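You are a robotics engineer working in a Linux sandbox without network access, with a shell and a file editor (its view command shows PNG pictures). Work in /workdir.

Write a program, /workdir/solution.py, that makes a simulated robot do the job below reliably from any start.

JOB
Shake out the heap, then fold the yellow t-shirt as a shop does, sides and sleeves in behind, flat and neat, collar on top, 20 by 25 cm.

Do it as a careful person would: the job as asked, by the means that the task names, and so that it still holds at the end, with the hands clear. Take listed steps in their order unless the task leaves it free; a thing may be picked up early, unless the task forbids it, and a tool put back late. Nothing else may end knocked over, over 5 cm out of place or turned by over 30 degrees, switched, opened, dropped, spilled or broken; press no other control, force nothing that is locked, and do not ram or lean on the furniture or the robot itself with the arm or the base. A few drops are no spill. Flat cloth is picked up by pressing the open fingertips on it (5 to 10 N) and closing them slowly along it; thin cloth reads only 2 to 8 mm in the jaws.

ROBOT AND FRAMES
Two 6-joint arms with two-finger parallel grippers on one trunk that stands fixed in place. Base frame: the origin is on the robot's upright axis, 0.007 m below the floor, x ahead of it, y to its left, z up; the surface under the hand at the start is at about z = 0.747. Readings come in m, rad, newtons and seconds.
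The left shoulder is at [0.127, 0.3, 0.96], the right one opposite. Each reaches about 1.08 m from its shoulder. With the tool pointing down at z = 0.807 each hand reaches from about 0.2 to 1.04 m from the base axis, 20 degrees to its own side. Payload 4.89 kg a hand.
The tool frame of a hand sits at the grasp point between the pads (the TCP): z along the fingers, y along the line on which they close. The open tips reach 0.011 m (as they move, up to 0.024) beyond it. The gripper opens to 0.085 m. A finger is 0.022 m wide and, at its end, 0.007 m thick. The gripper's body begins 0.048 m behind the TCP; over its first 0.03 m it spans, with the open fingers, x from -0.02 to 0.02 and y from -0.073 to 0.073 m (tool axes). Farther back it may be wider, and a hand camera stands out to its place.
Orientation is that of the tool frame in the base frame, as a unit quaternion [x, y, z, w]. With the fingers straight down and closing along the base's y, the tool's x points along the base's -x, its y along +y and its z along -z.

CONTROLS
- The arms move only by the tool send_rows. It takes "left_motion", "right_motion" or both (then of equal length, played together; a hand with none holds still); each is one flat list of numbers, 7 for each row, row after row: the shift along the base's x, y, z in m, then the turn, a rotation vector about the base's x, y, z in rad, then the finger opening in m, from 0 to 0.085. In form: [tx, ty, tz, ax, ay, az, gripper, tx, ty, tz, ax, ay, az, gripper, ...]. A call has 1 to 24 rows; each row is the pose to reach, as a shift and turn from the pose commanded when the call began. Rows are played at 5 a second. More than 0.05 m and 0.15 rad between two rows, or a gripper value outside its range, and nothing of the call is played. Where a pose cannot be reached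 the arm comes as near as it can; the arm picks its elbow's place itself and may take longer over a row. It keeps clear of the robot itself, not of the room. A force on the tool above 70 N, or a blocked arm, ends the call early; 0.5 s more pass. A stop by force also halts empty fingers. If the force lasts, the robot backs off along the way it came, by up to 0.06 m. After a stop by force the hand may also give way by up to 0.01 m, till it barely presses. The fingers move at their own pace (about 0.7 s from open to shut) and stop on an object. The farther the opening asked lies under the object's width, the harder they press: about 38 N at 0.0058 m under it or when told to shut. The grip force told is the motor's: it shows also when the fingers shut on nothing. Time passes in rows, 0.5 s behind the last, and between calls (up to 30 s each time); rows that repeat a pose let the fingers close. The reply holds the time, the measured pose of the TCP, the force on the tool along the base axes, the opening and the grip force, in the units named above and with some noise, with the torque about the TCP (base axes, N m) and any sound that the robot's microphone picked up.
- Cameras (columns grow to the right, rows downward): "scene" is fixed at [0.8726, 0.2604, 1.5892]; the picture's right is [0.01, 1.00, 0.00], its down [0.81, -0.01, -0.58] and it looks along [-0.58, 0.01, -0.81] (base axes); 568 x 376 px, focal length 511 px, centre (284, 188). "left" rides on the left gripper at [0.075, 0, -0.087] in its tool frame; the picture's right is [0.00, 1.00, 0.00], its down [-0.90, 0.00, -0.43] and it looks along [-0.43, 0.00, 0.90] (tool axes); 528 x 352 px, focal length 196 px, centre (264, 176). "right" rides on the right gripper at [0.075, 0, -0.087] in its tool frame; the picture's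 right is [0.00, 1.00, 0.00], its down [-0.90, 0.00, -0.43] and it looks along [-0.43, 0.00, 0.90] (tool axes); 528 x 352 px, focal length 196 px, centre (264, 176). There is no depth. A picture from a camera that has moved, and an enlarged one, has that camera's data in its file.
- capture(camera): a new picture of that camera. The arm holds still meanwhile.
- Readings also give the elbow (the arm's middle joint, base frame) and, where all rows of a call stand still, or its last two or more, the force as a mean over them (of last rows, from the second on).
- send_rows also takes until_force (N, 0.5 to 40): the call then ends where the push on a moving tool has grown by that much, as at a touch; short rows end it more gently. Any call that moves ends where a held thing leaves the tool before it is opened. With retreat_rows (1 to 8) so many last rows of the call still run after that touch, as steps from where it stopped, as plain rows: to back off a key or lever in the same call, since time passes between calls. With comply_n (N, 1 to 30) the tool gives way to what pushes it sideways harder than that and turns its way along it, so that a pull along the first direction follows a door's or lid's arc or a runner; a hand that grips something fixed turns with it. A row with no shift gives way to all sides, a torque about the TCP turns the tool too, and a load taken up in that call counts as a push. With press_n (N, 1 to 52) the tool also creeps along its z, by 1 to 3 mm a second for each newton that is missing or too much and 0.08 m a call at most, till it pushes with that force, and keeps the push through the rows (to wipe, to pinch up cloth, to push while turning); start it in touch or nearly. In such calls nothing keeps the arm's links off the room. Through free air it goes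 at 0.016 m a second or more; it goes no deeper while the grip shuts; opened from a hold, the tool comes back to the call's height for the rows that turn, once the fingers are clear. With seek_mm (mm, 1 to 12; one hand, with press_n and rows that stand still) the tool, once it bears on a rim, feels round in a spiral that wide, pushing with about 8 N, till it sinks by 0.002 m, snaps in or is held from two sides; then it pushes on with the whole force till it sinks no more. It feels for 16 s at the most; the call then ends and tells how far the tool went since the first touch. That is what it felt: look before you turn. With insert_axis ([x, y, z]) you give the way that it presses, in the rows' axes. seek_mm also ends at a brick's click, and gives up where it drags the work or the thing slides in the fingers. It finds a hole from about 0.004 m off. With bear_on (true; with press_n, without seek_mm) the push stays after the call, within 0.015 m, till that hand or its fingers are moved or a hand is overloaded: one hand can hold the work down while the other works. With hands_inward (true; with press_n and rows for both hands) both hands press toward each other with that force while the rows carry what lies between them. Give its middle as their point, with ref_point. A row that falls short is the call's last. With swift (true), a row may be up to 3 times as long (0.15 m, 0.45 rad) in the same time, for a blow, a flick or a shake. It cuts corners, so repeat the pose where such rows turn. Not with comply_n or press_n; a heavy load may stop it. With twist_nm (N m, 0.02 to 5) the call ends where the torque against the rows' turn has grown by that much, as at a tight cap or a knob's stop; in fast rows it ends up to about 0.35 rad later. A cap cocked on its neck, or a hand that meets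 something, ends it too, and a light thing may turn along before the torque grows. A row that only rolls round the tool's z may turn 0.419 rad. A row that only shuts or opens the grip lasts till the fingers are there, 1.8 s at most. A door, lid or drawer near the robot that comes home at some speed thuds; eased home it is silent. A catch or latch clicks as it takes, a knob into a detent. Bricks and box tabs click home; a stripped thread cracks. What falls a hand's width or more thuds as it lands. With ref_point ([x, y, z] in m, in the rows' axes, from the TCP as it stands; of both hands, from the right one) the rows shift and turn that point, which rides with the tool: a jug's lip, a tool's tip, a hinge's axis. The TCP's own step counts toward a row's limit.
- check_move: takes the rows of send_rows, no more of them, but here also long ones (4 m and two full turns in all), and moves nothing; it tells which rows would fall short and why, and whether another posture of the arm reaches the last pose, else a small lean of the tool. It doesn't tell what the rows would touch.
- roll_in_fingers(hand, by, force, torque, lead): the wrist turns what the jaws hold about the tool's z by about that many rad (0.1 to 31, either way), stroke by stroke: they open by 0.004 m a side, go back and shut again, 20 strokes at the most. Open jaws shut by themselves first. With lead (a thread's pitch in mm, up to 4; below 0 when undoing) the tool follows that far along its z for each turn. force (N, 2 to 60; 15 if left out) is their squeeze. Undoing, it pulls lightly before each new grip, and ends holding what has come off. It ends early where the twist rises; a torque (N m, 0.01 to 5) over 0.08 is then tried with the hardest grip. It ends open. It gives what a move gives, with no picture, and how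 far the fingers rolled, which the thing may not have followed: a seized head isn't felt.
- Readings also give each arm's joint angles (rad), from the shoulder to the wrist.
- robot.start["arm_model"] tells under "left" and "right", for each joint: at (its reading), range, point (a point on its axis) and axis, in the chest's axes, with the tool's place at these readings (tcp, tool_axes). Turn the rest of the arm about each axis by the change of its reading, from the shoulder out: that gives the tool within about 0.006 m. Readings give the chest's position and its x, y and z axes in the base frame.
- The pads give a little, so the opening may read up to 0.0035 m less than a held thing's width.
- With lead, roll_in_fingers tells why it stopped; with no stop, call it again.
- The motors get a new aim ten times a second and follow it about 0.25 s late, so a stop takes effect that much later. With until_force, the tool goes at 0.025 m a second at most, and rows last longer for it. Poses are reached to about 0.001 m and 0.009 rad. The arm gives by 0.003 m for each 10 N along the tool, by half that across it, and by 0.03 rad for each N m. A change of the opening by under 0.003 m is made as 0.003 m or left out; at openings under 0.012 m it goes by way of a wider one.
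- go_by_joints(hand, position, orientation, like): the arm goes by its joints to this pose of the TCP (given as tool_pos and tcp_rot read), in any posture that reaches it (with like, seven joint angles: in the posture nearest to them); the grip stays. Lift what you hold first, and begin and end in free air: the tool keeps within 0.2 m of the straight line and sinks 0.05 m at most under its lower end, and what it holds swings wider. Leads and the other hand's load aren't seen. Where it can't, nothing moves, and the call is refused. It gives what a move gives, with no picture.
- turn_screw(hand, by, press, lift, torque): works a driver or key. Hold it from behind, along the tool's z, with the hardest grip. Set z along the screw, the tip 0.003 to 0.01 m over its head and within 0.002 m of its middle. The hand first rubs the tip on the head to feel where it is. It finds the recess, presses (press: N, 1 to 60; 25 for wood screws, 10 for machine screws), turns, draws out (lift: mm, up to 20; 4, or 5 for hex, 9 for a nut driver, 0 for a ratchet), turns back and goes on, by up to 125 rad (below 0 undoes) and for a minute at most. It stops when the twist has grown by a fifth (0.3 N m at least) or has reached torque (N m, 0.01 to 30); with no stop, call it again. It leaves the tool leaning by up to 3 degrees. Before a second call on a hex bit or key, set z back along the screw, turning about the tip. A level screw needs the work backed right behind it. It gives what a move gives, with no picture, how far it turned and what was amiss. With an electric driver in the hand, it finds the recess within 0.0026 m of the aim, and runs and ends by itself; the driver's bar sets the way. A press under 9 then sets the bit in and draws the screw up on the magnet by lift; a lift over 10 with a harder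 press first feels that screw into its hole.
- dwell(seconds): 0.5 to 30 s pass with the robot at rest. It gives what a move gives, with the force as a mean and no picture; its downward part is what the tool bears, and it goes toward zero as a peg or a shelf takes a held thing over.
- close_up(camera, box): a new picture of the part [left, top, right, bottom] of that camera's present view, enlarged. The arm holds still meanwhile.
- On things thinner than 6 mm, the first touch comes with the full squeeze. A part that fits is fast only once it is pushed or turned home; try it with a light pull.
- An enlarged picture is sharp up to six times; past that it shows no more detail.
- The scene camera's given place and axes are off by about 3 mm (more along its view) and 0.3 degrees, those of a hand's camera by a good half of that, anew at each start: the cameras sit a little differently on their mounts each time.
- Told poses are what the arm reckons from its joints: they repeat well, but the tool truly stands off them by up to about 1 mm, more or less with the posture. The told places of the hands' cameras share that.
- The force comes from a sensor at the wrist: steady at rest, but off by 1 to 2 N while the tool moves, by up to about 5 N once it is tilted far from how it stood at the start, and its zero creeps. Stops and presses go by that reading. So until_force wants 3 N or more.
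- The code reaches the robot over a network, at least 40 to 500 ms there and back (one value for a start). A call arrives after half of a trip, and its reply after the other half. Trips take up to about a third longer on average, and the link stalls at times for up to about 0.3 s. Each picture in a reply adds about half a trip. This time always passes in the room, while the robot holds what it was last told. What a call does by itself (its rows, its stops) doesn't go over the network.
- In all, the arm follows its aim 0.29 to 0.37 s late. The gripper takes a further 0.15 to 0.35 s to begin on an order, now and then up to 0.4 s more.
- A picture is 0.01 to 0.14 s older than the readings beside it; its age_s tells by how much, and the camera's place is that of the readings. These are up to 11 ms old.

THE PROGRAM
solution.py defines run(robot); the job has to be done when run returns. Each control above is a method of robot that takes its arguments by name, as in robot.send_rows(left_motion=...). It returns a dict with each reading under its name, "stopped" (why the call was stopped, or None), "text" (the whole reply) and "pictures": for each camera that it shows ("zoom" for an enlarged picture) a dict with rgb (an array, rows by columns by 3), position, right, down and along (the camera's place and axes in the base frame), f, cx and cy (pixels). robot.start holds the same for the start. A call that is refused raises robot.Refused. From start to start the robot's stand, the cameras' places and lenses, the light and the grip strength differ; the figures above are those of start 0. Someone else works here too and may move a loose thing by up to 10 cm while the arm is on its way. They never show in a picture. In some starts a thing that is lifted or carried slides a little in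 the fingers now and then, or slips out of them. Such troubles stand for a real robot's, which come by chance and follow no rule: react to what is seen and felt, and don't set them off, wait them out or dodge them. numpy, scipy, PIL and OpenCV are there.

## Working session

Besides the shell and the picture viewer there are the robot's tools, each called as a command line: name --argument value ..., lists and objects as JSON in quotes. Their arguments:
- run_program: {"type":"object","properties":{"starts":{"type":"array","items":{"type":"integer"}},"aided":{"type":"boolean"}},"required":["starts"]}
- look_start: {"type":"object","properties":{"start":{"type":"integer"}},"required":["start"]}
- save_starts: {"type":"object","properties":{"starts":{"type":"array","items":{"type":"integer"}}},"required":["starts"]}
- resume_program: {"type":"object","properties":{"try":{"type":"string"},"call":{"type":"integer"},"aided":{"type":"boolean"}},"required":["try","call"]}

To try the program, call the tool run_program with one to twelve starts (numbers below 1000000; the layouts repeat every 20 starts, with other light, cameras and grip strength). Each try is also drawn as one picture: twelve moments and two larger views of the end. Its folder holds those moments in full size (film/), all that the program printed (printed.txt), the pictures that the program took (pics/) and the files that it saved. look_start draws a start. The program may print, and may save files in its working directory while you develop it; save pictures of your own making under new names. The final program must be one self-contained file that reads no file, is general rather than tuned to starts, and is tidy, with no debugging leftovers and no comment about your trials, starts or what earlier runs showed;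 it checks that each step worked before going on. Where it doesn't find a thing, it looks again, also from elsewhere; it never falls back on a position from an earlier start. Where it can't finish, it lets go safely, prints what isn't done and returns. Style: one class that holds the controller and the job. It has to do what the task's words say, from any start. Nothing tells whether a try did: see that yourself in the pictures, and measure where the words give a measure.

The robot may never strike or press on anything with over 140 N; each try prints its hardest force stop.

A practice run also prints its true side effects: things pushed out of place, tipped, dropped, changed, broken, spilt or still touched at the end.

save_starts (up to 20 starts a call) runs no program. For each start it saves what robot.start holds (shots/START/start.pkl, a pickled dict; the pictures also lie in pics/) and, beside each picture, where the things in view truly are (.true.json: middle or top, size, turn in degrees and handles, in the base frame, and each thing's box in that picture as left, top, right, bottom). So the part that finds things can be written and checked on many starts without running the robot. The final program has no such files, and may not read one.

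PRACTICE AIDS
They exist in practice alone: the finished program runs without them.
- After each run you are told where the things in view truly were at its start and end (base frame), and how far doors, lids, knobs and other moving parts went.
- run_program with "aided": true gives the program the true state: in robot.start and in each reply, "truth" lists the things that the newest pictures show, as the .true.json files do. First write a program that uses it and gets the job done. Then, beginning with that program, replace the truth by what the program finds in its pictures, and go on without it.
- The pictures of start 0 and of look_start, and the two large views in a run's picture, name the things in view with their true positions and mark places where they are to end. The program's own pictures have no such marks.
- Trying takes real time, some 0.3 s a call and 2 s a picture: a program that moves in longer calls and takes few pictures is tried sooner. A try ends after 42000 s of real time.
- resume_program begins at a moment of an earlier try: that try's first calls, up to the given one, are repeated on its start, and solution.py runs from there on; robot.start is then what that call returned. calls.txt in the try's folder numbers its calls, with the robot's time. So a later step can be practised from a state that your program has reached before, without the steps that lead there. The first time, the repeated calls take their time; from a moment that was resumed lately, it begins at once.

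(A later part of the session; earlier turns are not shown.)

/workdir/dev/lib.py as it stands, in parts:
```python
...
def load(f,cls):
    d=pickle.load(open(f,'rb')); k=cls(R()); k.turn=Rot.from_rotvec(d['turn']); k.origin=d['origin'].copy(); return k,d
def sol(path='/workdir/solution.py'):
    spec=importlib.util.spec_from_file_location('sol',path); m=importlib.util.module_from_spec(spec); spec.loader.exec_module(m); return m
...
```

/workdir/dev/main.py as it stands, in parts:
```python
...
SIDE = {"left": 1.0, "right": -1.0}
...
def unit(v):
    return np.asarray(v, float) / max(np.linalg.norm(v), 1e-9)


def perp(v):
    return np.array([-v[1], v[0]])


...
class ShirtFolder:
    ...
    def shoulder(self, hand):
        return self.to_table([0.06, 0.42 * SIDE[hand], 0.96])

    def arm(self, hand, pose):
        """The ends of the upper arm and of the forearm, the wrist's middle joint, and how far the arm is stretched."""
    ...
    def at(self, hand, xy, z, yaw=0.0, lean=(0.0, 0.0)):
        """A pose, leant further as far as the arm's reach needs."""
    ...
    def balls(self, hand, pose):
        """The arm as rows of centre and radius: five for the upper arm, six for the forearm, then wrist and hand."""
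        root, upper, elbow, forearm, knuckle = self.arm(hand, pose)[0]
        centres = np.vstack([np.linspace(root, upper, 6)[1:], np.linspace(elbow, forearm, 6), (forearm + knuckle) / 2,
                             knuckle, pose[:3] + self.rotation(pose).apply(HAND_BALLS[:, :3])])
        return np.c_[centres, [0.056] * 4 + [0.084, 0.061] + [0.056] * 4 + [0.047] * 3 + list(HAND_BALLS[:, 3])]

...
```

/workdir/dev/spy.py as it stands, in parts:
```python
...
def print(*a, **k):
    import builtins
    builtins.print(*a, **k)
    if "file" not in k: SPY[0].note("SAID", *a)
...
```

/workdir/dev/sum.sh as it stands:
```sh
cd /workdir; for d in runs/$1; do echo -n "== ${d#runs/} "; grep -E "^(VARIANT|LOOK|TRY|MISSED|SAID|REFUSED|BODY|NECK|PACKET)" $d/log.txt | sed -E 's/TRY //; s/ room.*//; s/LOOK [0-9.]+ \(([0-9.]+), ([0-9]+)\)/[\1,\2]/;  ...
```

run_program --starts '[60,62,63,65,66,67,68,70,71,72,73,79]' --aided true

```text
start 60: the program ran to its end; ended at 223 s after 168 calls; force stops 0; side effects: none; picture: runs/015_start60/film.png
truly, at the start (base frame, m): yellow t-shirt middle [0.533, 0.166, 0.782], its own corners (two of the hem, then the upper outer ends) [[0.452, 0.164, 0.748], [0.526, 0.188, 0.748], [0.557, 0.069, 0.748], [0.467, 0.234, 0.75]], the middle of its top edge [0.628, 0.12, 0.748], 17% lying open; blue jeans middle [0.706, 0.759, 0.781], its own corners (two of the hem, then the upper outer ends) [[0.871, 0.826, 0.77], [0.725, 0.861, 0.773], [0.618, 0.852, 0.749], [0.679, 0.76, 0.753]], the middle of its top edge [0.62, 0.769, 0.748], 24% lying open
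truly, at the end (base frame, m): yellow t-shirt middle [0.745, 0.103, 0.76], its own corners (two of the hem, then the upper outer ends) [[0.649, 0.044, 0.757], [0.65, 0.13, 0.755], [0.715, 0.034, 0.767], [0.707, 0.137, 0.762]], the middle of its top edge [0.615, 0.09, 0.749], 27% lying open
The shirt is folded to 20.0 by 24.6 cm, collar on top.

start 62: the program ran to its end; ended at 634 s after 383 calls; force stops 0; side effects: none; picture: runs/015_start62/film.png
truly, at the start (base frame, m): yellow t-shirt middle [0.679, -0.053, 0.774], its own corners (two of the hem, then the upper outer ends) [[0.758, -0.067, 0.741], [0.681, -0.076, 0.74], [0.674, 0.046, 0.74], [0.73, -0.133, 0.742]], the middle of its top edge [0.595, 0.011, 0.741], 17% lying open
truly, at the end (base frame, m): yellow t-shirt middle [0.857, -0.021, 0.751], its own corners (two of the hem, then the upper outer ends) [[0.741, -0.043, 0.75], [0.752, 0.049, 0.745], [0.816, -0.068, 0.753], [0.858, 0.017, 0.756]], the middle of its top edge [0.737, 0.013, 0.745], 26% lying open
The shirt is folded to 20.3 by 24.2 cm, collar on top.

start 63: the program ran to its end; ended at 271 s after 168 calls; force stops 0; side effects: none; picture: runs/015_start63/film.png
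truly, at the start (base frame, m): yellow t-shirt middle [0.628, 0.014, 0.776], its own corners (two of the hem, then the upper outer ends) [[0.578, 0.083, 0.747], [0.587, 0.001, 0.742], [0.62, -0.097, 0.742], [0.557, 0.078, 0.742]], the middle of its top edge [0.683, -0.017, 0.743], 17% lying open
truly, at the end (base frame, m): yellow t-shirt middle [0.744, -0.012, 0.754], its own corners (two of the hem, then the upper outer ends) [[0.642, -0.033, 0.744], [0.671, 0.039, 0.743], [0.713, -0.057, 0.761], [0.708, 0.041, 0.76]], the middle of its top edge [0.616, 0.016, 0.743], 28% lying open
The shirt is folded to 19.8 by 24.7 cm, collar on top.

start 65: the program ran to its end; ended at 216 s after 168 calls; force stops 0; side effects: none; picture: runs/015_start65/film.png
truly, at the start (base frame, m): yellow t-shirt middle [0.58, -0.225, 0.77], its own corners (two of the hem, then the upper outer ends) [[0.532, -0.226, 0.74], [0.526, -0.266, 0.74], [0.557, -0.331, 0.739], [0.515, -0.153, 0.74]], the middle of its top edge [0.643, -0.304, 0.74], 17% lying open
truly, at the end (base frame, m): yellow t-shirt middle [0.75, -0.149, 0.75], its own corners (two of the hem, then the upper outer ends) [[0.635, -0.17, 0.744], [0.651, -0.079, 0.75], [0.71, -0.202, 0.752], [0.726, -0.091, 0.747]], the middle of its top edge [0.635, -0.086, 0.742], 27% lying open
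The shirt is folded to 20.1 by 25.0 cm, collar on top.

start 66: the program ran to its end; ended at 252 s after 150 calls; force stops 0; side effects: none; picture: runs/015_start66/film.png
truly, at the start (base frame, m): yellow t-shirt middle [0.59, -0.222, 0.783], its own corners (two of the hem, then the upper outer ends) [[0.592, -0.251, 0.748], [0.506, -0.221, 0.751], [0.548, -0.231, 0.767], [0.547, -0.316, 0.757]], the middle of its top edge [0.591, -0.139, 0.794], 17% lying open
truly, at the end (base frame, m): yellow t-shirt middle [0.778, -0.1, 0.759], its own corners (two of the hem, then the upper outer ends) [[0.665, -0.101, 0.749], [0.706, -0.016, 0.754], [0.73, -0.144, 0.759], [0.761, -0.042, 0.756]], the middle of its top edge [0.664, -0.027, 0.748], 27% lying open
The shirt is folded to 20.6 by 25.0 cm, collar on top.

start 67: the program ran to its end; ended at 600 s after 405 calls; force stops 0; side effects: none; picture: runs/015_start67/film.png
truly, at the start (base frame, m): yellow t-shirt middle [0.533, 0.211, 0.781], its own corners (two of the hem, then the upper outer ends) [[0.453, 0.202, 0.747], [0.525, 0.233, 0.747], [0.566, 0.117, 0.747], [0.461, 0.273, 0.748]], the middle of its top edge [0.632, 0.174, 0.747], 17% lying open; blue jeans middle [0.65, 0.818, 0.78], its own corners (two of the hem, then the upper outer ends) [[0.808, 0.9, 0.769], [0.659, 0.921, 0.772], [0.554, 0.903, 0.748], [0.623, 0.816, 0.752]], the middle of its top edge [0.563, 0.819, 0.747], 24% lying open
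truly, at the end (base frame, m): yellow t-shirt middle [0.748, 0.17, 0.758], its own corners (two of the hem, then the upper outer ends) [[0.661, 0.072, 0.747], [0.66, 0.192, 0.747], [0.746, 0.188, 0.761], [0.687, 0.162, 0.757]], the middle of its top edge [0.624, 0.124, 0.747], 28% lying open
Trouble: the packet measures 22.1 by 25.0 cm and fills 89% of that.
CAP

start 68: the program ran to its end; ended at 355 s after 236 calls; force stops 0; side effects: none; picture: runs/015_start68/film.png
truly, at the start (base frame, m): yellow t-shirt middle [0.567, 0.173, 0.771], its own corners (two of the hem, then the upper outer ends) [[0.487, 0.172, 0.738], [0.561, 0.195, 0.737], [0.59, 0.076, 0.737], [0.502, 0.241, 0.739]], the middle of its top edge [0.662, 0.126, 0.737], 17% lying open
truly, at the end (base frame, m): yellow t-shirt middle [0.738, 0.108, 0.748], its own corners (two of the hem, then the upper outer ends) [[0.64, 0.059, 0.737], [0.648, 0.152, 0.737], [0.715, 0.06, 0.751], [0.724, 0.132, 0.74]], the middle of its top edge [0.606, 0.099, 0.738], 28% lying open
truly, parts that move: entrance door lever turns from 0 (shut) to 40 (open) degrees: -0 at the start, -0 to -0 on the way, -0 at the end
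The shirt is folded to 20.5 by 25.0 cm, collar on top.

start 70: the program ran to its end; ended at 267 s after 185 calls; force stops 0; side effects: none; picture: runs/015_start70/film.png
truly, at the start (base frame, m): yellow t-shirt middle [0.554, -0.184, 0.783], its own corners (two of the hem, then the upper outer ends) [[0.475, -0.163, 0.747], [0.564, -0.167, 0.746], [0.604, -0.177, 0.746], [0.6, -0.112, 0.746]], the middle of its top edge [0.646, -0.205, 0.751], 16% lying open
truly, at the end (base frame, m): yellow t-shirt middle [0.76, -0.096, 0.759], its own corners (two of the hem, then the upper outer ends) [[0.648, -0.122, 0.747], [0.679, -0.059, 0.75], [0.745, -0.128, 0.77], [0.744, -0.087, 0.762]], the middle of its top edge [0.634, -0.06, 0.747], 27% lying open
The shirt is folded to 19.9 by 25.9 cm, collar on top.

start 71: the program ran to its end; ended at 248 s after 168 calls; force stops 0; side effects: none; picture: runs/015_start71/film.png
truly, at the start (base frame, m): yellow t-shirt middle [0.464, 0.102, 0.772], its own corners (two of the hem, then the upper outer ends) [[0.383, 0.107, 0.738], [0.459, 0.125, 0.738], [0.479, 0.003, 0.737], [0.404, 0.175, 0.739]], the middle of its top edge [0.554, 0.048, 0.738], 17% lying open; tin of metal polish middle [0.92, -0.313, 0.766], turned -91.0 degrees; blue jeans middle [0.687, 0.678, 0.771], its own corners (two of the hem, then the upper outer ends) [[0.857, 0.731, 0.76], [0.713, 0.779, 0.762], [0.606, 0.779, 0.739], [0.659, 0.681, 0.743]], the middle of its top edge [0.601, 0.695, 0.738], 24% lying open; spool of red ribbon middle [0.879, -0.413, 0.771], turned -91.0 degrees
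truly, at the end (base frame, m): yellow t-shirt middle [0.673, 0.03, 0.749], its own corners (two of the hem, then the upper outer ends) [[0.575, -0.038, 0.738], [0.572, 0.095, 0.738], [0.628, -0.022, 0.755], [0.68, 0.044, 0.741]], the middle of its top edge [0.541, 0.043, 0.741], 28% lying open
The shirt is folded to 20.1 by 25.2 cm, collar on top.

start 72: the program ran to its end; ended at 598 s after 341 calls; force stops 0; side effects: none; picture: runs/015_start72/film.png
truly, at the start (base frame, m): yellow t-shirt middle [0.461, 0.102, 0.766], its own corners (two of the hem, then the upper outer ends) [[0.541, 0.096, 0.733], [0.465, 0.079, 0.732], [0.446, 0.2, 0.732], [0.519, 0.028, 0.734]], the middle of its top edge [0.37, 0.157, 0.732], 17% lying open
truly, at the end (base frame, m): yellow t-shirt middle [0.676, 0.049, 0.743], its own corners (two of the hem, then the upper outer ends) [[0.561, -0.024, 0.735], [0.564, 0.098, 0.732], [0.643, 0.001, 0.744], [0.667, 0.088, 0.74]], the middle of its top edge [0.548, 0.063, 0.735], 27% lying open
Trouble: the packet measures 22.8 by 25.4 cm and fills 84% of that.
The shirt is folded to 20.9 by 24.5 cm, collar on top.

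start 73: the program ran to its end; ended at 292 s after 201 calls; force stops 0; side effects: none; picture: runs/015_start73/film.png
truly, at the start (base frame, m): yellow t-shirt middle [0.558, 0.23, 0.775], its own corners (two of the hem, then the upper outer ends) [[0.524, 0.297, 0.747], [0.523, 0.201, 0.742], [0.597, 0.125, 0.742], [0.48, 0.314, 0.742]], the middle of its top edge [0.547, 0.299, 0.742], 17% lying open; blue jeans middle [0.668, 0.808, 0.775], its own corners (two of the hem, then the upper outer ends) [[0.824, 0.893, 0.765], [0.674, 0.912, 0.767], [0.57, 0.891, 0.743], [0.641, 0.805, 0.747]], the middle of its top edge [0.581, 0.808, 0.742], 24% lying open
truly, at the end (base frame, m): yellow t-shirt middle [0.763, 0.149, 0.753], its own corners (two of the hem, then the upper outer ends) [[0.705, 0.042, 0.75], [0.649, 0.151, 0.746], [0.713, 0.162, 0.754], [0.791, 0.091, 0.754]], the middle of its top edge [0.649, 0.098, 0.744], 26% lying open
The shirt is folded to 19.2 by 24.9 cm, collar on top.

start 79: the program ran to its end; ended at 148 s after 118 calls; force stops 0; side effects: kid tee is still touched; picture: runs/015_start79/film.png
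truly, at the start (base frame, m): yellow t-shirt middle [0.531, 0.173, 0.78], its own corners (two of the hem, then the upper outer ends) [[0.45, 0.169, 0.747], [0.524, 0.195, 0.747], [0.558, 0.077, 0.746], [0.463, 0.239, 0.748]], the middle of its top edge [0.627, 0.13, 0.747], 17% lying open
truly, at the end (base frame, m): yellow t-shirt middle [0.644, 0.122, 0.75], its own corners (two of the hem, then the upper outer ends) [[0.475, -0.114, 0.748], [0.742, -0.075, 0.747], [0.897, 0.23, 0.754], [0.393, 0.24, 0.755]], the middle of its top edge [0.646, 0.333, 0.75], 91% lying open
Trouble: a move was stopped (stopped in row 7 (right hand): the arm was blocked; the commanded pose is now the measured one).
Trouble: the arms are in each other's way.
Trouble: the arms are in each other's way.
Trouble: the arms are in each other's way.
Trouble: the arms are in each other's way.
Trouble: the arms are in each other's way.
Trouble: the arms are in each other's way.
Not done: the shirt is neither flat nor folded.
```

```bash
cd /workdir; sh dev/sum.sh '015_*' | sed -E 's/SAID The shirt is folded to//' | grep .; grep -n -B14 -A8 "blocked" runs/015_start79/log.txt | head -60 | cut -c1-330
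```

```text
== 015_start60 [0.17,127] corners= [0.59,50] edge~ [0.89,26] b0.008 [0.051,0.075] n0.967 side= [0.93,23] b0.009 [0.085,0.074] n0.966 hem~ [0.93,29] b0.008 [0.079,0.077] n0.383 b0.008 [0.079,0.077] fold0  [0.7,30] fold1  [0.47,37] P0.464 0.182 0.982 fold2  [0.24,47] P0.226 0.182 0.949 fold3  [0.26,35] P0.244 0.198 0.903 [0.27,31] P0.246 0.2 0.912 n0.982  20.0 by 24.6 cm,collar on top. 
== 015_start62 [0.17,120] [0.17,128] corners= [0.48,38] edge~ [0.71,31] corners~ [0.65,34] edge~ [0.89,27] b0.015 [0.028,0.085] n0.24 hem= [0.85,28] b0.01 [0.005,0.028] n0.341 side~ [0.87,35] b0.01 [0.017,0.099] n0.988 hem~ [0.86,29] b0.008 [0.02,0.013] n0.359 side~ [0.88,41] b0.023 [0.086,0.05] n0.97 hem~ [0.82,44] b0.024 [0.03,0.061] n0.395 side~ [0.85,34] b0.042 [0.083,0.101] n1.0 sleeves~ [0.74,31] edge~ [0.88,30] b0.01 [0.015,0.059] n0.962 toss  [0.31,68] corners~ [0.7,34] edge~ [0.94,23] b0.009 [0.041,0.088] n0.962 side= [0.97,22] b0.008 [0.095,0.086] n0.998 hem~ [0.91,28] b0.008 [0.082,0.065] n0.251 b0.008 [0.082,0.065] fold0  [0.67,30] fold1  [0.48,33] P0.452 0.193 0.967 fold2  [0.25,44] P0.219 0.195 0.94 fold3  [0.25,37] P0.24 0.202 0.924 [0.26,31] P0.242 0.203 0.931 n1.0  20.3 by 24.2 cm,collar on top. 
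== 015_start63 [0.17,112] [0.17,118] corners~ [0.65,46] edge~ [0.86,32] b0.013 [0.035,0.078] n0.964 side= [0.93,25] b0.014 [0.1,0.078] n0.988 hem~ [0.92,24] b0.008 [0.079,0.079] n0.225 b0.008 [0.079,0.079] fold0  [0.69,31] fold1  [0.49,34] P0.461 0.19 0.947 fold2  [0.26,44] P0.228 0.192 0.926 fold3  [0.27,39] P0.245 0.198 0.904 [0.28,33] P0.247 0.198 0.923 n0.996  19.8 by 24.7 cm,collar on top. 
== 015_start65 [0.17,85] [0.17,94] corners= [0.53,34] edge~ [0.84,28] b0.026 [-0.012,0.076] n0.99 side= [0.98,21] b0.008 [0.094,0.088] n0.989 hem~ [0.98,23] b0.009 [0.09,0.084] n0.322 b0.009 [0.09,0.084] fold0  [0.71,27] fold1  [0.5,29] P0.474 0.189 0.955 fold2  [0.26,37] P0.23 0.191 0.963 fold3  [0.27,36] P0.247 0.2 0.934 [0.27,30] P0.25 0.201 0.923 n1.0  20.1 by 25.0 cm,collar on top. 
== 015_start66 [0.17,118] corners= [0.56,38] corners~ [0.7,28] edge~ [0.95,22] b0.008 [0.088,0.082] n0.27 b0.008 [0.088,0.082] fold0  [0.71,29] fold1  [0.48,30] P0.478 0.186 0.954 fold2  [0.24,48] P0.226 0.185 0.949 fold3  [0.27,35] P0.25 0.204 0.901 [0.27,32] P0.25 0.206 0.912 n1.0  20.6 by 25.0 cm,collar on top. 
== 015_start67 [0.17,126] [0.17,127] corners= [0.63,37] edge~ [0.86,32] b0.011 [0.073,0.053] n0.979 side= [0.9,26] b0.017 [0.084,0.104] n0.963 hem~ [0.84,36] b0.011 [0.028,0.043] n0.253 side~ [0.93,42] b0.006 [0.07,0.094] n0.945 hem~ [0.85,25] b0.012 [0.032,-0.032] n0.269 side~ [0.94,34] b0.008 [0.087,0.054] n0.994 hem~ [0.82,33] b0.01 [0.059,0.028] n0.317 side~ [0.85,31] b0.032 [0.08,0.079] n0.967 sleeves~ [0.69,22] edge~ [0.93,22] b0.008 [0.055,0.088] n0.97 side= [0.95,22] b0.006 [0.084,0.085] n0.991 toss  [0.27,83] corners= [0.61,34] corners~ [0.69,41] edge~ [0.95,29] b0.009 [0.082,0.073] n0.943 side= [0.95,24] b0.007 [0.082,0.102] n0.965 hem~ [0.83,32] b0.016 [0.031,0.045] n0.279 b0.016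 [0.031,0.045] fold0  [0.65,37] fold1  [0.48,44] P0.471 0.201 0.921 fold2  [0.25,50] P0.254 0.195 0.862 fold3  [0.28,39] P0.247 0.217 0.888 [0.28,34] P0.25 0.221 0.888 SAID Trouble: the packet measures 22.1 by 25.0 cm and fills 89% of that. [0.28,34] P0.252 0.226 0.879 SAID CAP 
== 015_start68 [0.17,116] [0.17,127] corners~ [0.59,45] edge~ [0.93,27] b0.008 [0.067,0.079] n0.953 side= [0.95,26] b0.007 [0.092,0.087] n0.983 hem~ [0.88,29] b0.006 [0.014,0.077] n0.291 side~ [0.92,31] b0.011 [0.077,0.102] n0.956 hem~ [0.8,28] b0.013 [0.025,-0.029] n0.298 side~ [0.92,33] b0.015 [0.086,0.083] n1.0 hem~ [0.91,35] b0.007 [0.083,0.064] n0.405 b0.007 [0.083,0.064] fold0  [0.67,35] fold1  [0.49,34] P0.458 0.195 0.948 fold2  [0.26,47] P0.228 0.194 0.934 fold3  [0.27,36] P0.254 0.196 0.922 [0.28,31] P0.25 0.205 0.92 n0.994  20.5 by 25.0 cm,collar on top. 
== 015_start70 [0.16,114] [0.16,116] corners~ [0.52,47] corners~ [0.75,40] edge~ [0.87,29] b0.011 [0.038,0.034] n0.924 side= [0.95,24] b0.007 [0.082,0.099] n0.99 hem~ [0.92,30] b0.011 [0.064,0.066] n0.292 b0.011 [0.064,0.066] fold0  [0.7,36] fold1  [0.49,37] P0.478 0.19 0.961 fold2  [0.24,45] P0.226 0.19 0.954 fold3  [0.26,41] P0.256 0.197 0.916 [0.27,38] P0.259 0.199 0.921 n0.993  19.9 by 25.9 cm,collar on top. 
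== 015_start71 [0.17,117] [0.17,127] corners~ [0.61,42] edge~ [0.87,33] b0.01 [0.071,0.038] n0.975 side= [0.93,25] b0.01 [0.079,0.1] n0.972 hem~ [0.92,24] b0.005 [0.086,0.038] n0.301 b0.005 [0.086,0.038] fold0  [0.67,30] fold1  [0.49,40] P0.471 0.19 0.961 fold2  [0.25,50] P0.229 0.192 0.95 fold3  [0.27,36] P0.25 0.197 0.946 [0.28,31] P0.252 0.201 0.934 n0.995  20.1 by 25.2 cm,collar on top. 
== 015_start72 [0.17,112] [0.17,128] corners= [0.68,46] edge~ [0.92,24] b0.006 [0.074,0.078] n0.396 b0.006 [0.074,0.078] fold0  [0.69,32] fold1  [0.48,34] P0.482 0.189 0.952 fold2  [0.24,41] P0.232 0.188 0.962 fold3  [0.27,36] P0.254 0.226 0.833 [0.28,31] P0.254 0.228 0.842 SAID Trouble: the packet measures 22.8 by 25.4 cm and fills 84% of that. [0.28,31] P0.256 0.229 0.845 toss  [0.31,72] corners= [0.47,43] corners~ [0.6,47] corners~ [0.64,34] edge~ [0.9,25] b0.012 [0.056,0.076] n0.926 side= [0.94,21] b0.007 [0.092,0.081] n0.99 hem~ [0.88,35] b0.009 [0.081,0.078] n0.41 b0.009 [0.081,0.078] fold0  [0.65,34] fold1  [0.47,38] P0.453 0.193 0.959 fold2  [0.24,50] P0.225 0.194 0.952 fold3  [0.27,36] P0.242 0.206 0.929 [0.27,33] P0.245 0.209 0.925 n0.996  20.9 by 24.5 cm,collar on top. 
== 015_start73 [0.17,97] [0.17,103] corners~ [0.5,43] corners~ [0.74,33] edge~ [0.91,28] b0.01 [0.07,0.046] n0.93 side= [0.96,29] b0.007 [0.072,0.1] n0.973 side~ [0.98,17] b0.009 [0.082,0.089] n0.23 hem= [0.88,33] b0.008 [0.043,0.025] n0.213 b0.008 [0.043,0.025] fold0  [0.66,39] fold1  [0.49,39] P0.468 0.186 0.951 fold2  [0.25,46] P0.233 0.189 0.933 fold3  [0.26,37] P0.251 0.19 0.909 [0.26,34] P0.249 0.192 0.925 n1.0  19.2 by 24.9 cm,collar on top. 
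== 015_start79 [0.17,125] [0.17,127] corners~ [0.5,66] edge~ [0.85,29] b0.013 [0.046,0.071] n0.916 side= [0.93,29] b0.009 [0.085,0.081] n0.954 hem~ [0.88,36] b0.013 [0.04,0.07] n0.47 side~ [0.92,26] b0.02 [0.079,0.104] n1.0 sleeves~ SAID Trouble: a move was stopped (stopped in row 7 (right hand): the arm was blocked; the commanded pose is now the measured one). SAID Trouble: the arms are in each other's way. SAID Not done: the shirt is neither flat nor folded. 
144-#94 real 2596 cpu 0.2 sim None close_up {'camera': 'left', 'box': [238, 114, 317, 167]}
145-NECK 1.0 True
146-#95 real 2597 cpu 0.2 sim None check_move {'left_motion': 8, 'right_motion': 8}
147-TRY sleeves True room 0.093
148-  at {'left': [0.157, 0.028, 0.023, 0.972, 0.0, 0.0], 'right': [0.644, -0.049, 0.023, 0.538, 0.41, -0.687]}
149-#96 real 2597 cpu 0.0 sim None check_move {'left_motion': 2, 'right_motion': 2}
150-#97 real 2599 cpu 0.0 sim 143.1 send_rows {'left_motion': 6, 'right_motion': 6, 'swift': True} | l [0.4034, 0.2345, 0.9049] F[-0.1, 0.1, -0.3] o0.0401 g0.0 | r [0.8965, 0.2108, 0.9054] F[-0.2, -0.7, -0.1] o0.0401 g0.1
151-#98 real 2599 cpu 0.0 sim None capture {'camera': 'left'}
152-drift left [0.0, 0.006] 0.012
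153-#99 real 2600 cpu 0.0 sim None capture {'camera': 'right'}
154-drift right [0.006, 0.012] 0.018
155-#100 real 2649 cpu 0.1 sim 146.2 send_rows {'left_motion': 7, 'right_motion': 7, 'swift': False} | l [0.402, 0.2404, 0.7954] F[-0.9, -0.8, 0.4] o0.0401 g0.1 | r [0.9021, 0.2236, 0.8937] F[-1.5, -0.4, 1.2] o0.0401 g0.1
156-      ! right hand out of reach, approached as far as the arm can: row 6 (row 6: joint 3 at its end (1 is at the shoulder); short by 0.02 m and 0.14 rad)
157-      ! the right forearm leant on something, up to 287 N
158:      ! stopped in row 7 (right hand): the arm was blocked; the commanded pose is now the measured one
159:SAID Trouble: a move was stopped (stopped in row 7 (right hand): the arm was blocked; the commanded pose is now the measured one).
160-#101 real 2651 cpu 0.0 sim None check_move {'left_motion': 4, 'right_motion': 4}
161-      ! right hand would fall short: row 1, 2 (row 1: joint 3 at its end (1 is at the shoulder); short by 0.011 m and 1.693 rad; another posture of the arm reaches the last pose)
162-#102 real 2653 cpu 0.0 sim None check_move {'left_motion': 2, 'right_motion': 2}
163-      ! right hand would fall short: row 1, 2 (row 1: joint 3 at its end (1 is at the shoulder); short by 0.011 m and 1.693 rad; another posture of the arm reaches the last pose)
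164-#103 real 2656 cpu 0.0 sim None check_move {'left_motion': 4, 'right_motion': 4}
165-      ! right hand would fall short: row 3, 4 (row 3: joint 3 at its end (1 is at the shoulder); short by 0.011 m and 1.693 rad; another posture of the arm reaches the last pose)
166-SAID Trouble: the arms are in each other's way.
167-#104 real 2658 cpu 0.0 sim None check_move {'left_motion': 4, 'right_motion': 4}
```

View /workdir/runs/015_start79/film.png

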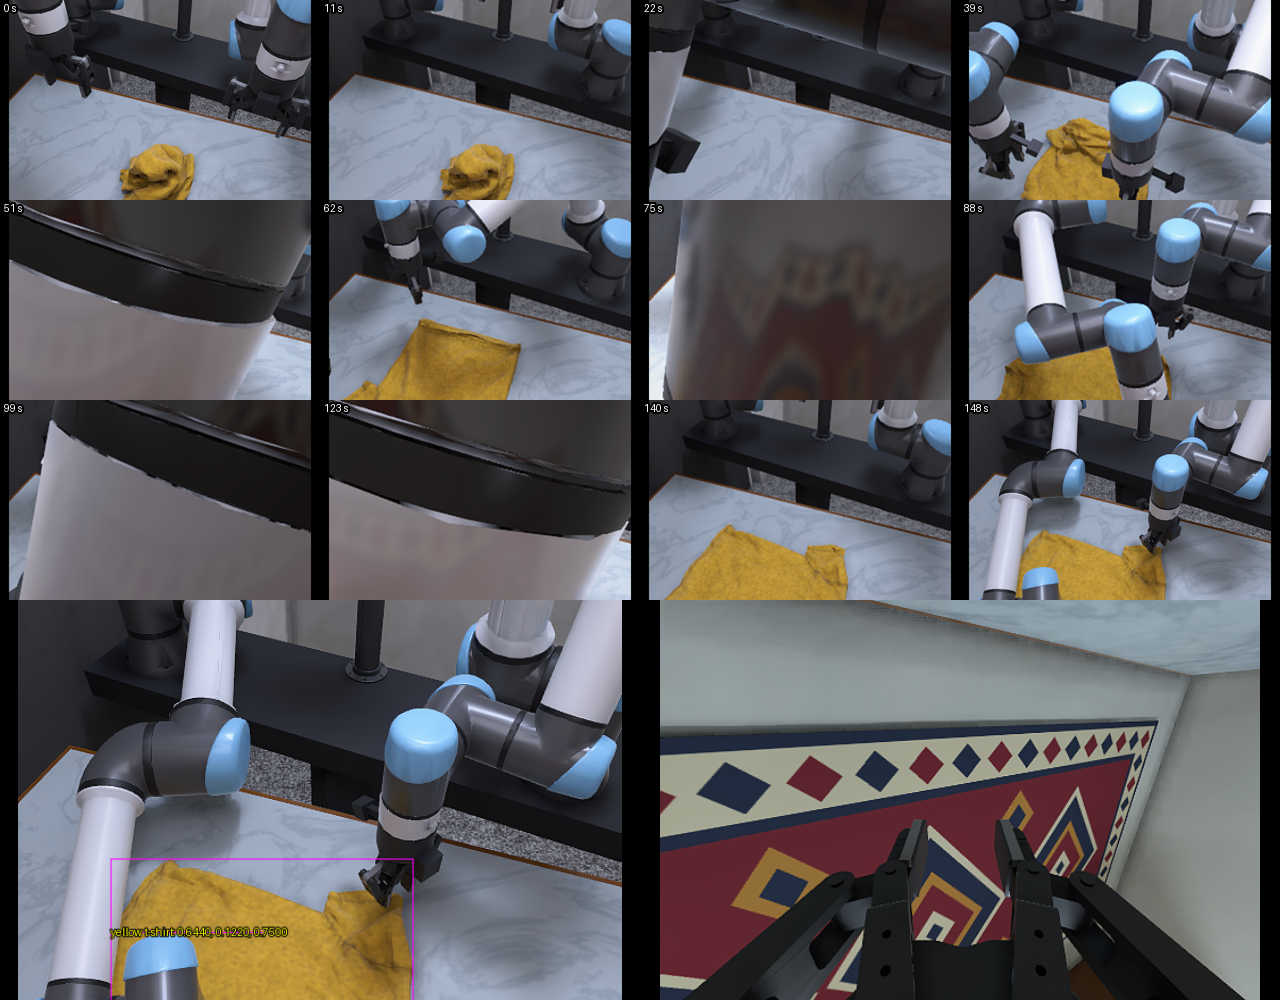

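```bash
cd /workdir; cat runs/01[45]_*/log.txt | grep '^      !' | grep -v "as was asked" | sed -E 's/[-0-9.]+/N/g' | cut -c1-150| sort | uniq -c | sort -rn | head; cd dev; cat > t_lean.py <<'E'
from lib import *
import ast
m=sol(); L={}
for run in sorted(glob.glob('/workdir/runs/01[2-5]_*')):
    for l in open(run+'/log.txt'):
        if l.startswith('TRY'): tag=l.split()[1]
        if l.startswith('  at'):
            d=ast.literal_eval(l[5:]); L.setdefault(tag,[]).append(max(np.hypot(*p[4:]) for p in d.values()))
for t,v in L.items(): print(t,len(v),np.round(np.sort(v)[::-1][:14],2))
seen=set()
for run in sorted(glob.glob('/workdir/runs/01[3-5]_*')):
    n=int(run.split('start')[1])%20
    if n in seen: continue
    seen.add(n); k,d=load(sorted(glob.glob(run+'/v*.pkl'))[0],m.ShirtFolder); k.near=d['near']; k.mid=d['mid']
    print(n,round(k.near,3),round(k.mid,3),[np.round([np.hypot(*k.at(h,(k.near+0.52,k.mid+m.SIDE[h]*s),m.HANG)[4:]) for h in m.HANDS],2).tolist() for s in (0.07,0.17,0.3)])
k,d=load(sorted(glob.glob('/workdir/runs/015_start79/v*.pkl'))[-1],m.ShirtFolder)
print(k.at('right',(0.65,-0.037),0.031,0.538))
for lean in np.arange(0,1.3,0.1):
    o=-m.perp(m.unit(np.array([0.644,-0.049])-k.shoulder('right')[:2])); cl=[]
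    for yaw in np.arange(0,6.28,0.2):
        p=np.r_[0.644,-0.049,0.023,yaw,lean*o]; b=k.balls('right',p); cl.append((b[:-1,2]-b[:-1,3]))
    print(round(lean,1),round(k.arm('right',p)[1],3),np.round(np.min(cl,0)[9:],3))
E
python3 t_lean.py
```

```text
     18       ! right hand would fall short: row N, N (row N: joint N at its end (N is at the shoulder); short by N m and N rad; another posture of the arm re
      1       ! the right forearm leant on something, up to N N
      1       ! stopped in row N (right hand): the arm was blocked; the commanded pose is now the measured one
      1       ! right hand out of reach, approached as far as the arm can: row N (row N: joint N at its end (N is at the shoulder); short by N m and N rad)
corners 75 [0.2 0.  0.  0.  0.  0.  0.  0.  0.  0.  0.  0.  0.  0. ]
edge 68 [0. 0. 0. 0. 0. 0. 0. 0. 0. 0. 0. 0. 0. 0.]
fold0 46 [0. 0. 0. 0. 0. 0. 0. 0. 0. 0. 0. 0. 0. 0.]
fold1 46 [0. 0. 0. 0. 0. 0. 0. 0. 0. 0. 0. 0. 0. 0.]
fold2 44 [0. 0. 0. 0. 0. 0. 0. 0. 0. 0. 0. 0. 0. 0.]
fold3 44 [0. 0. 0. 0. 0. 0. 0. 0. 0. 0. 0. 0. 0. 0.]
side 46 [0.55 0.45 0.4  0.35 0.3  0.2  0.05 0.   0.   0.   0.   0.   0.   0.  ]
hem 35 [0.55 0.5  0.45 0.4  0.4  0.4  0.4  0.35 0.35 0.3  0.3  0.3  0.3  0.25]
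sleeves 14 [0.8  0.6  0.45 0.4  0.35 0.3  0.25 0.15 0.1  0.05 0.   0.   0.   0.  ]
foldsmooth 8 [0. 0. 0. 0. 0. 0. 0. 0.]
toss 7 [0. 0. 0. 0. 0. 0. 0.]
0 0.158 -0.141 [[0.7, 1.15], [0.6, 0.9], [0.55, 0.8]]
1 0.134 -0.132 [[0.65, 1.1], [0.6, 0.9], [0.5, 0.75]]
2 0.065 -0.023 [[1.7, 1.05], [1.2, 0.85], [1.1, 0.7]]
3 0.072 -0.033 [[0.9, 0.75], [0.8, 0.6], [0.75, 0.5]]
4 0.099 0.06 [[1.7, 0.55], [1.15, 0.45], [1.0, 0.35]]
5 0.092 0.06 [[1.4, 0.6], [1.05, 0.5], [0.95, 0.4]]
6 0.065 0.06 [[1.25, 0.7], [1.05, 0.55], [0.9, 0.45]]
9 0.137 -0.124 [[0.65, 1.05], [0.55, 0.85], [0.5, 0.75]]
14 0.072 -0.039 [[0.85, 0.8], [0.75, 0.65], [0.7, 0.5]]
15 0.16 -0.06 [[0.8, 0.8], [0.7, 0.65], [0.65, 0.5]]
16 0.159 -0.14 [[0.65, 1.2], [0.55, 0.95], [0.5, 0.85]]
18 0.16 -0.057 [[0.85, 0.85], [0.75, 0.7], [0.7, 0.55]]
17 0.084 -0.033 [[0.85, 0.75], [0.75, 0.6], [0.7, 0.5]]
7 0.146 -0.15 [[0.6, 1.7], [0.5, 1.1], [0.45, 0.95]]
8 0.126 -0.137 [[0.65, 1.1], [0.6, 0.9], [0.5, 0.75]]
10 0.123 0.06 [[1.15, 0.65], [1.0, 0.5], [0.85, 0.45]]
11 0.16 -0.094 [[0.5, 0.7], [0.45, 0.55], [0.4, 0.4]]
12 0.16 -0.102 [[0.55, 0.7], [0.45, 0.55], [0.4, 0.4]]
13 0.111 -0.15 [[0.55, 1.4], [0.45, 1.1], [0.4, 0.95]]
19 0.154 -0.136 [[0.65, 1.15], [0.55, 0.95], [0.5, 0.85]]
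[ 0.65       -0.037       0.031       0.538       0.88099069 -1.45391038]
0.0 0.941 [0.203 0.218 0.218 0.218 0.241 0.164 0.108 0.067 0.088 0.058 0.058]
0.1 0.916 [0.194 0.207 0.207 0.207 0.24  0.163 0.106 0.067 0.08  0.053 0.053]
0.2 0.893 [0.182 0.193 0.193 0.193 0.236 0.16  0.102 0.065 0.071 0.048 0.048]
0.3 0.872 [0.168 0.178 0.178 0.178 0.229 0.156 0.098 0.063 0.062 0.042 0.042]
0.4 0.852 [0.152 0.16  0.16  0.16  0.22  0.149 0.092 0.061 0.051 0.036 0.036]
0.5 0.835 [0.134 0.141 0.141 0.141 0.209 0.141 0.085 0.057 0.04  0.029 0.029]
0.6 0.82 [0.115 0.12  0.12  0.12  0.195 0.132 0.077 0.053 0.029 0.022 0.022]
0.7 0.808 [0.107 0.097 0.097 0.097 0.179 0.12  0.068 0.048 0.017 0.015 0.015]
0.8 0.8 [0.09  0.073 0.073 0.073 0.161 0.108 0.058 0.043 0.005 0.008 0.008]
0.9 0.794 [ 0.07   0.048  0.048  0.048  0.141  0.094  0.047  0.037 -0.007  0.
  0.   ]
1.0 0.793 [ 0.047  0.023  0.023  0.023  0.12   0.079  0.036  0.03  -0.019 -0.007
 -0.007]
1.1 0.794 [ 0.023 -0.003 -0.003 -0.003  0.097  0.063  0.024  0.023 -0.031 -0.015
 -0.015]
1.2 0.8 [-0.003 -0.029 -0.029 -0.029  0.073  0.046  0.011  0.016 -0.042 -0.022
 -0.022]
```

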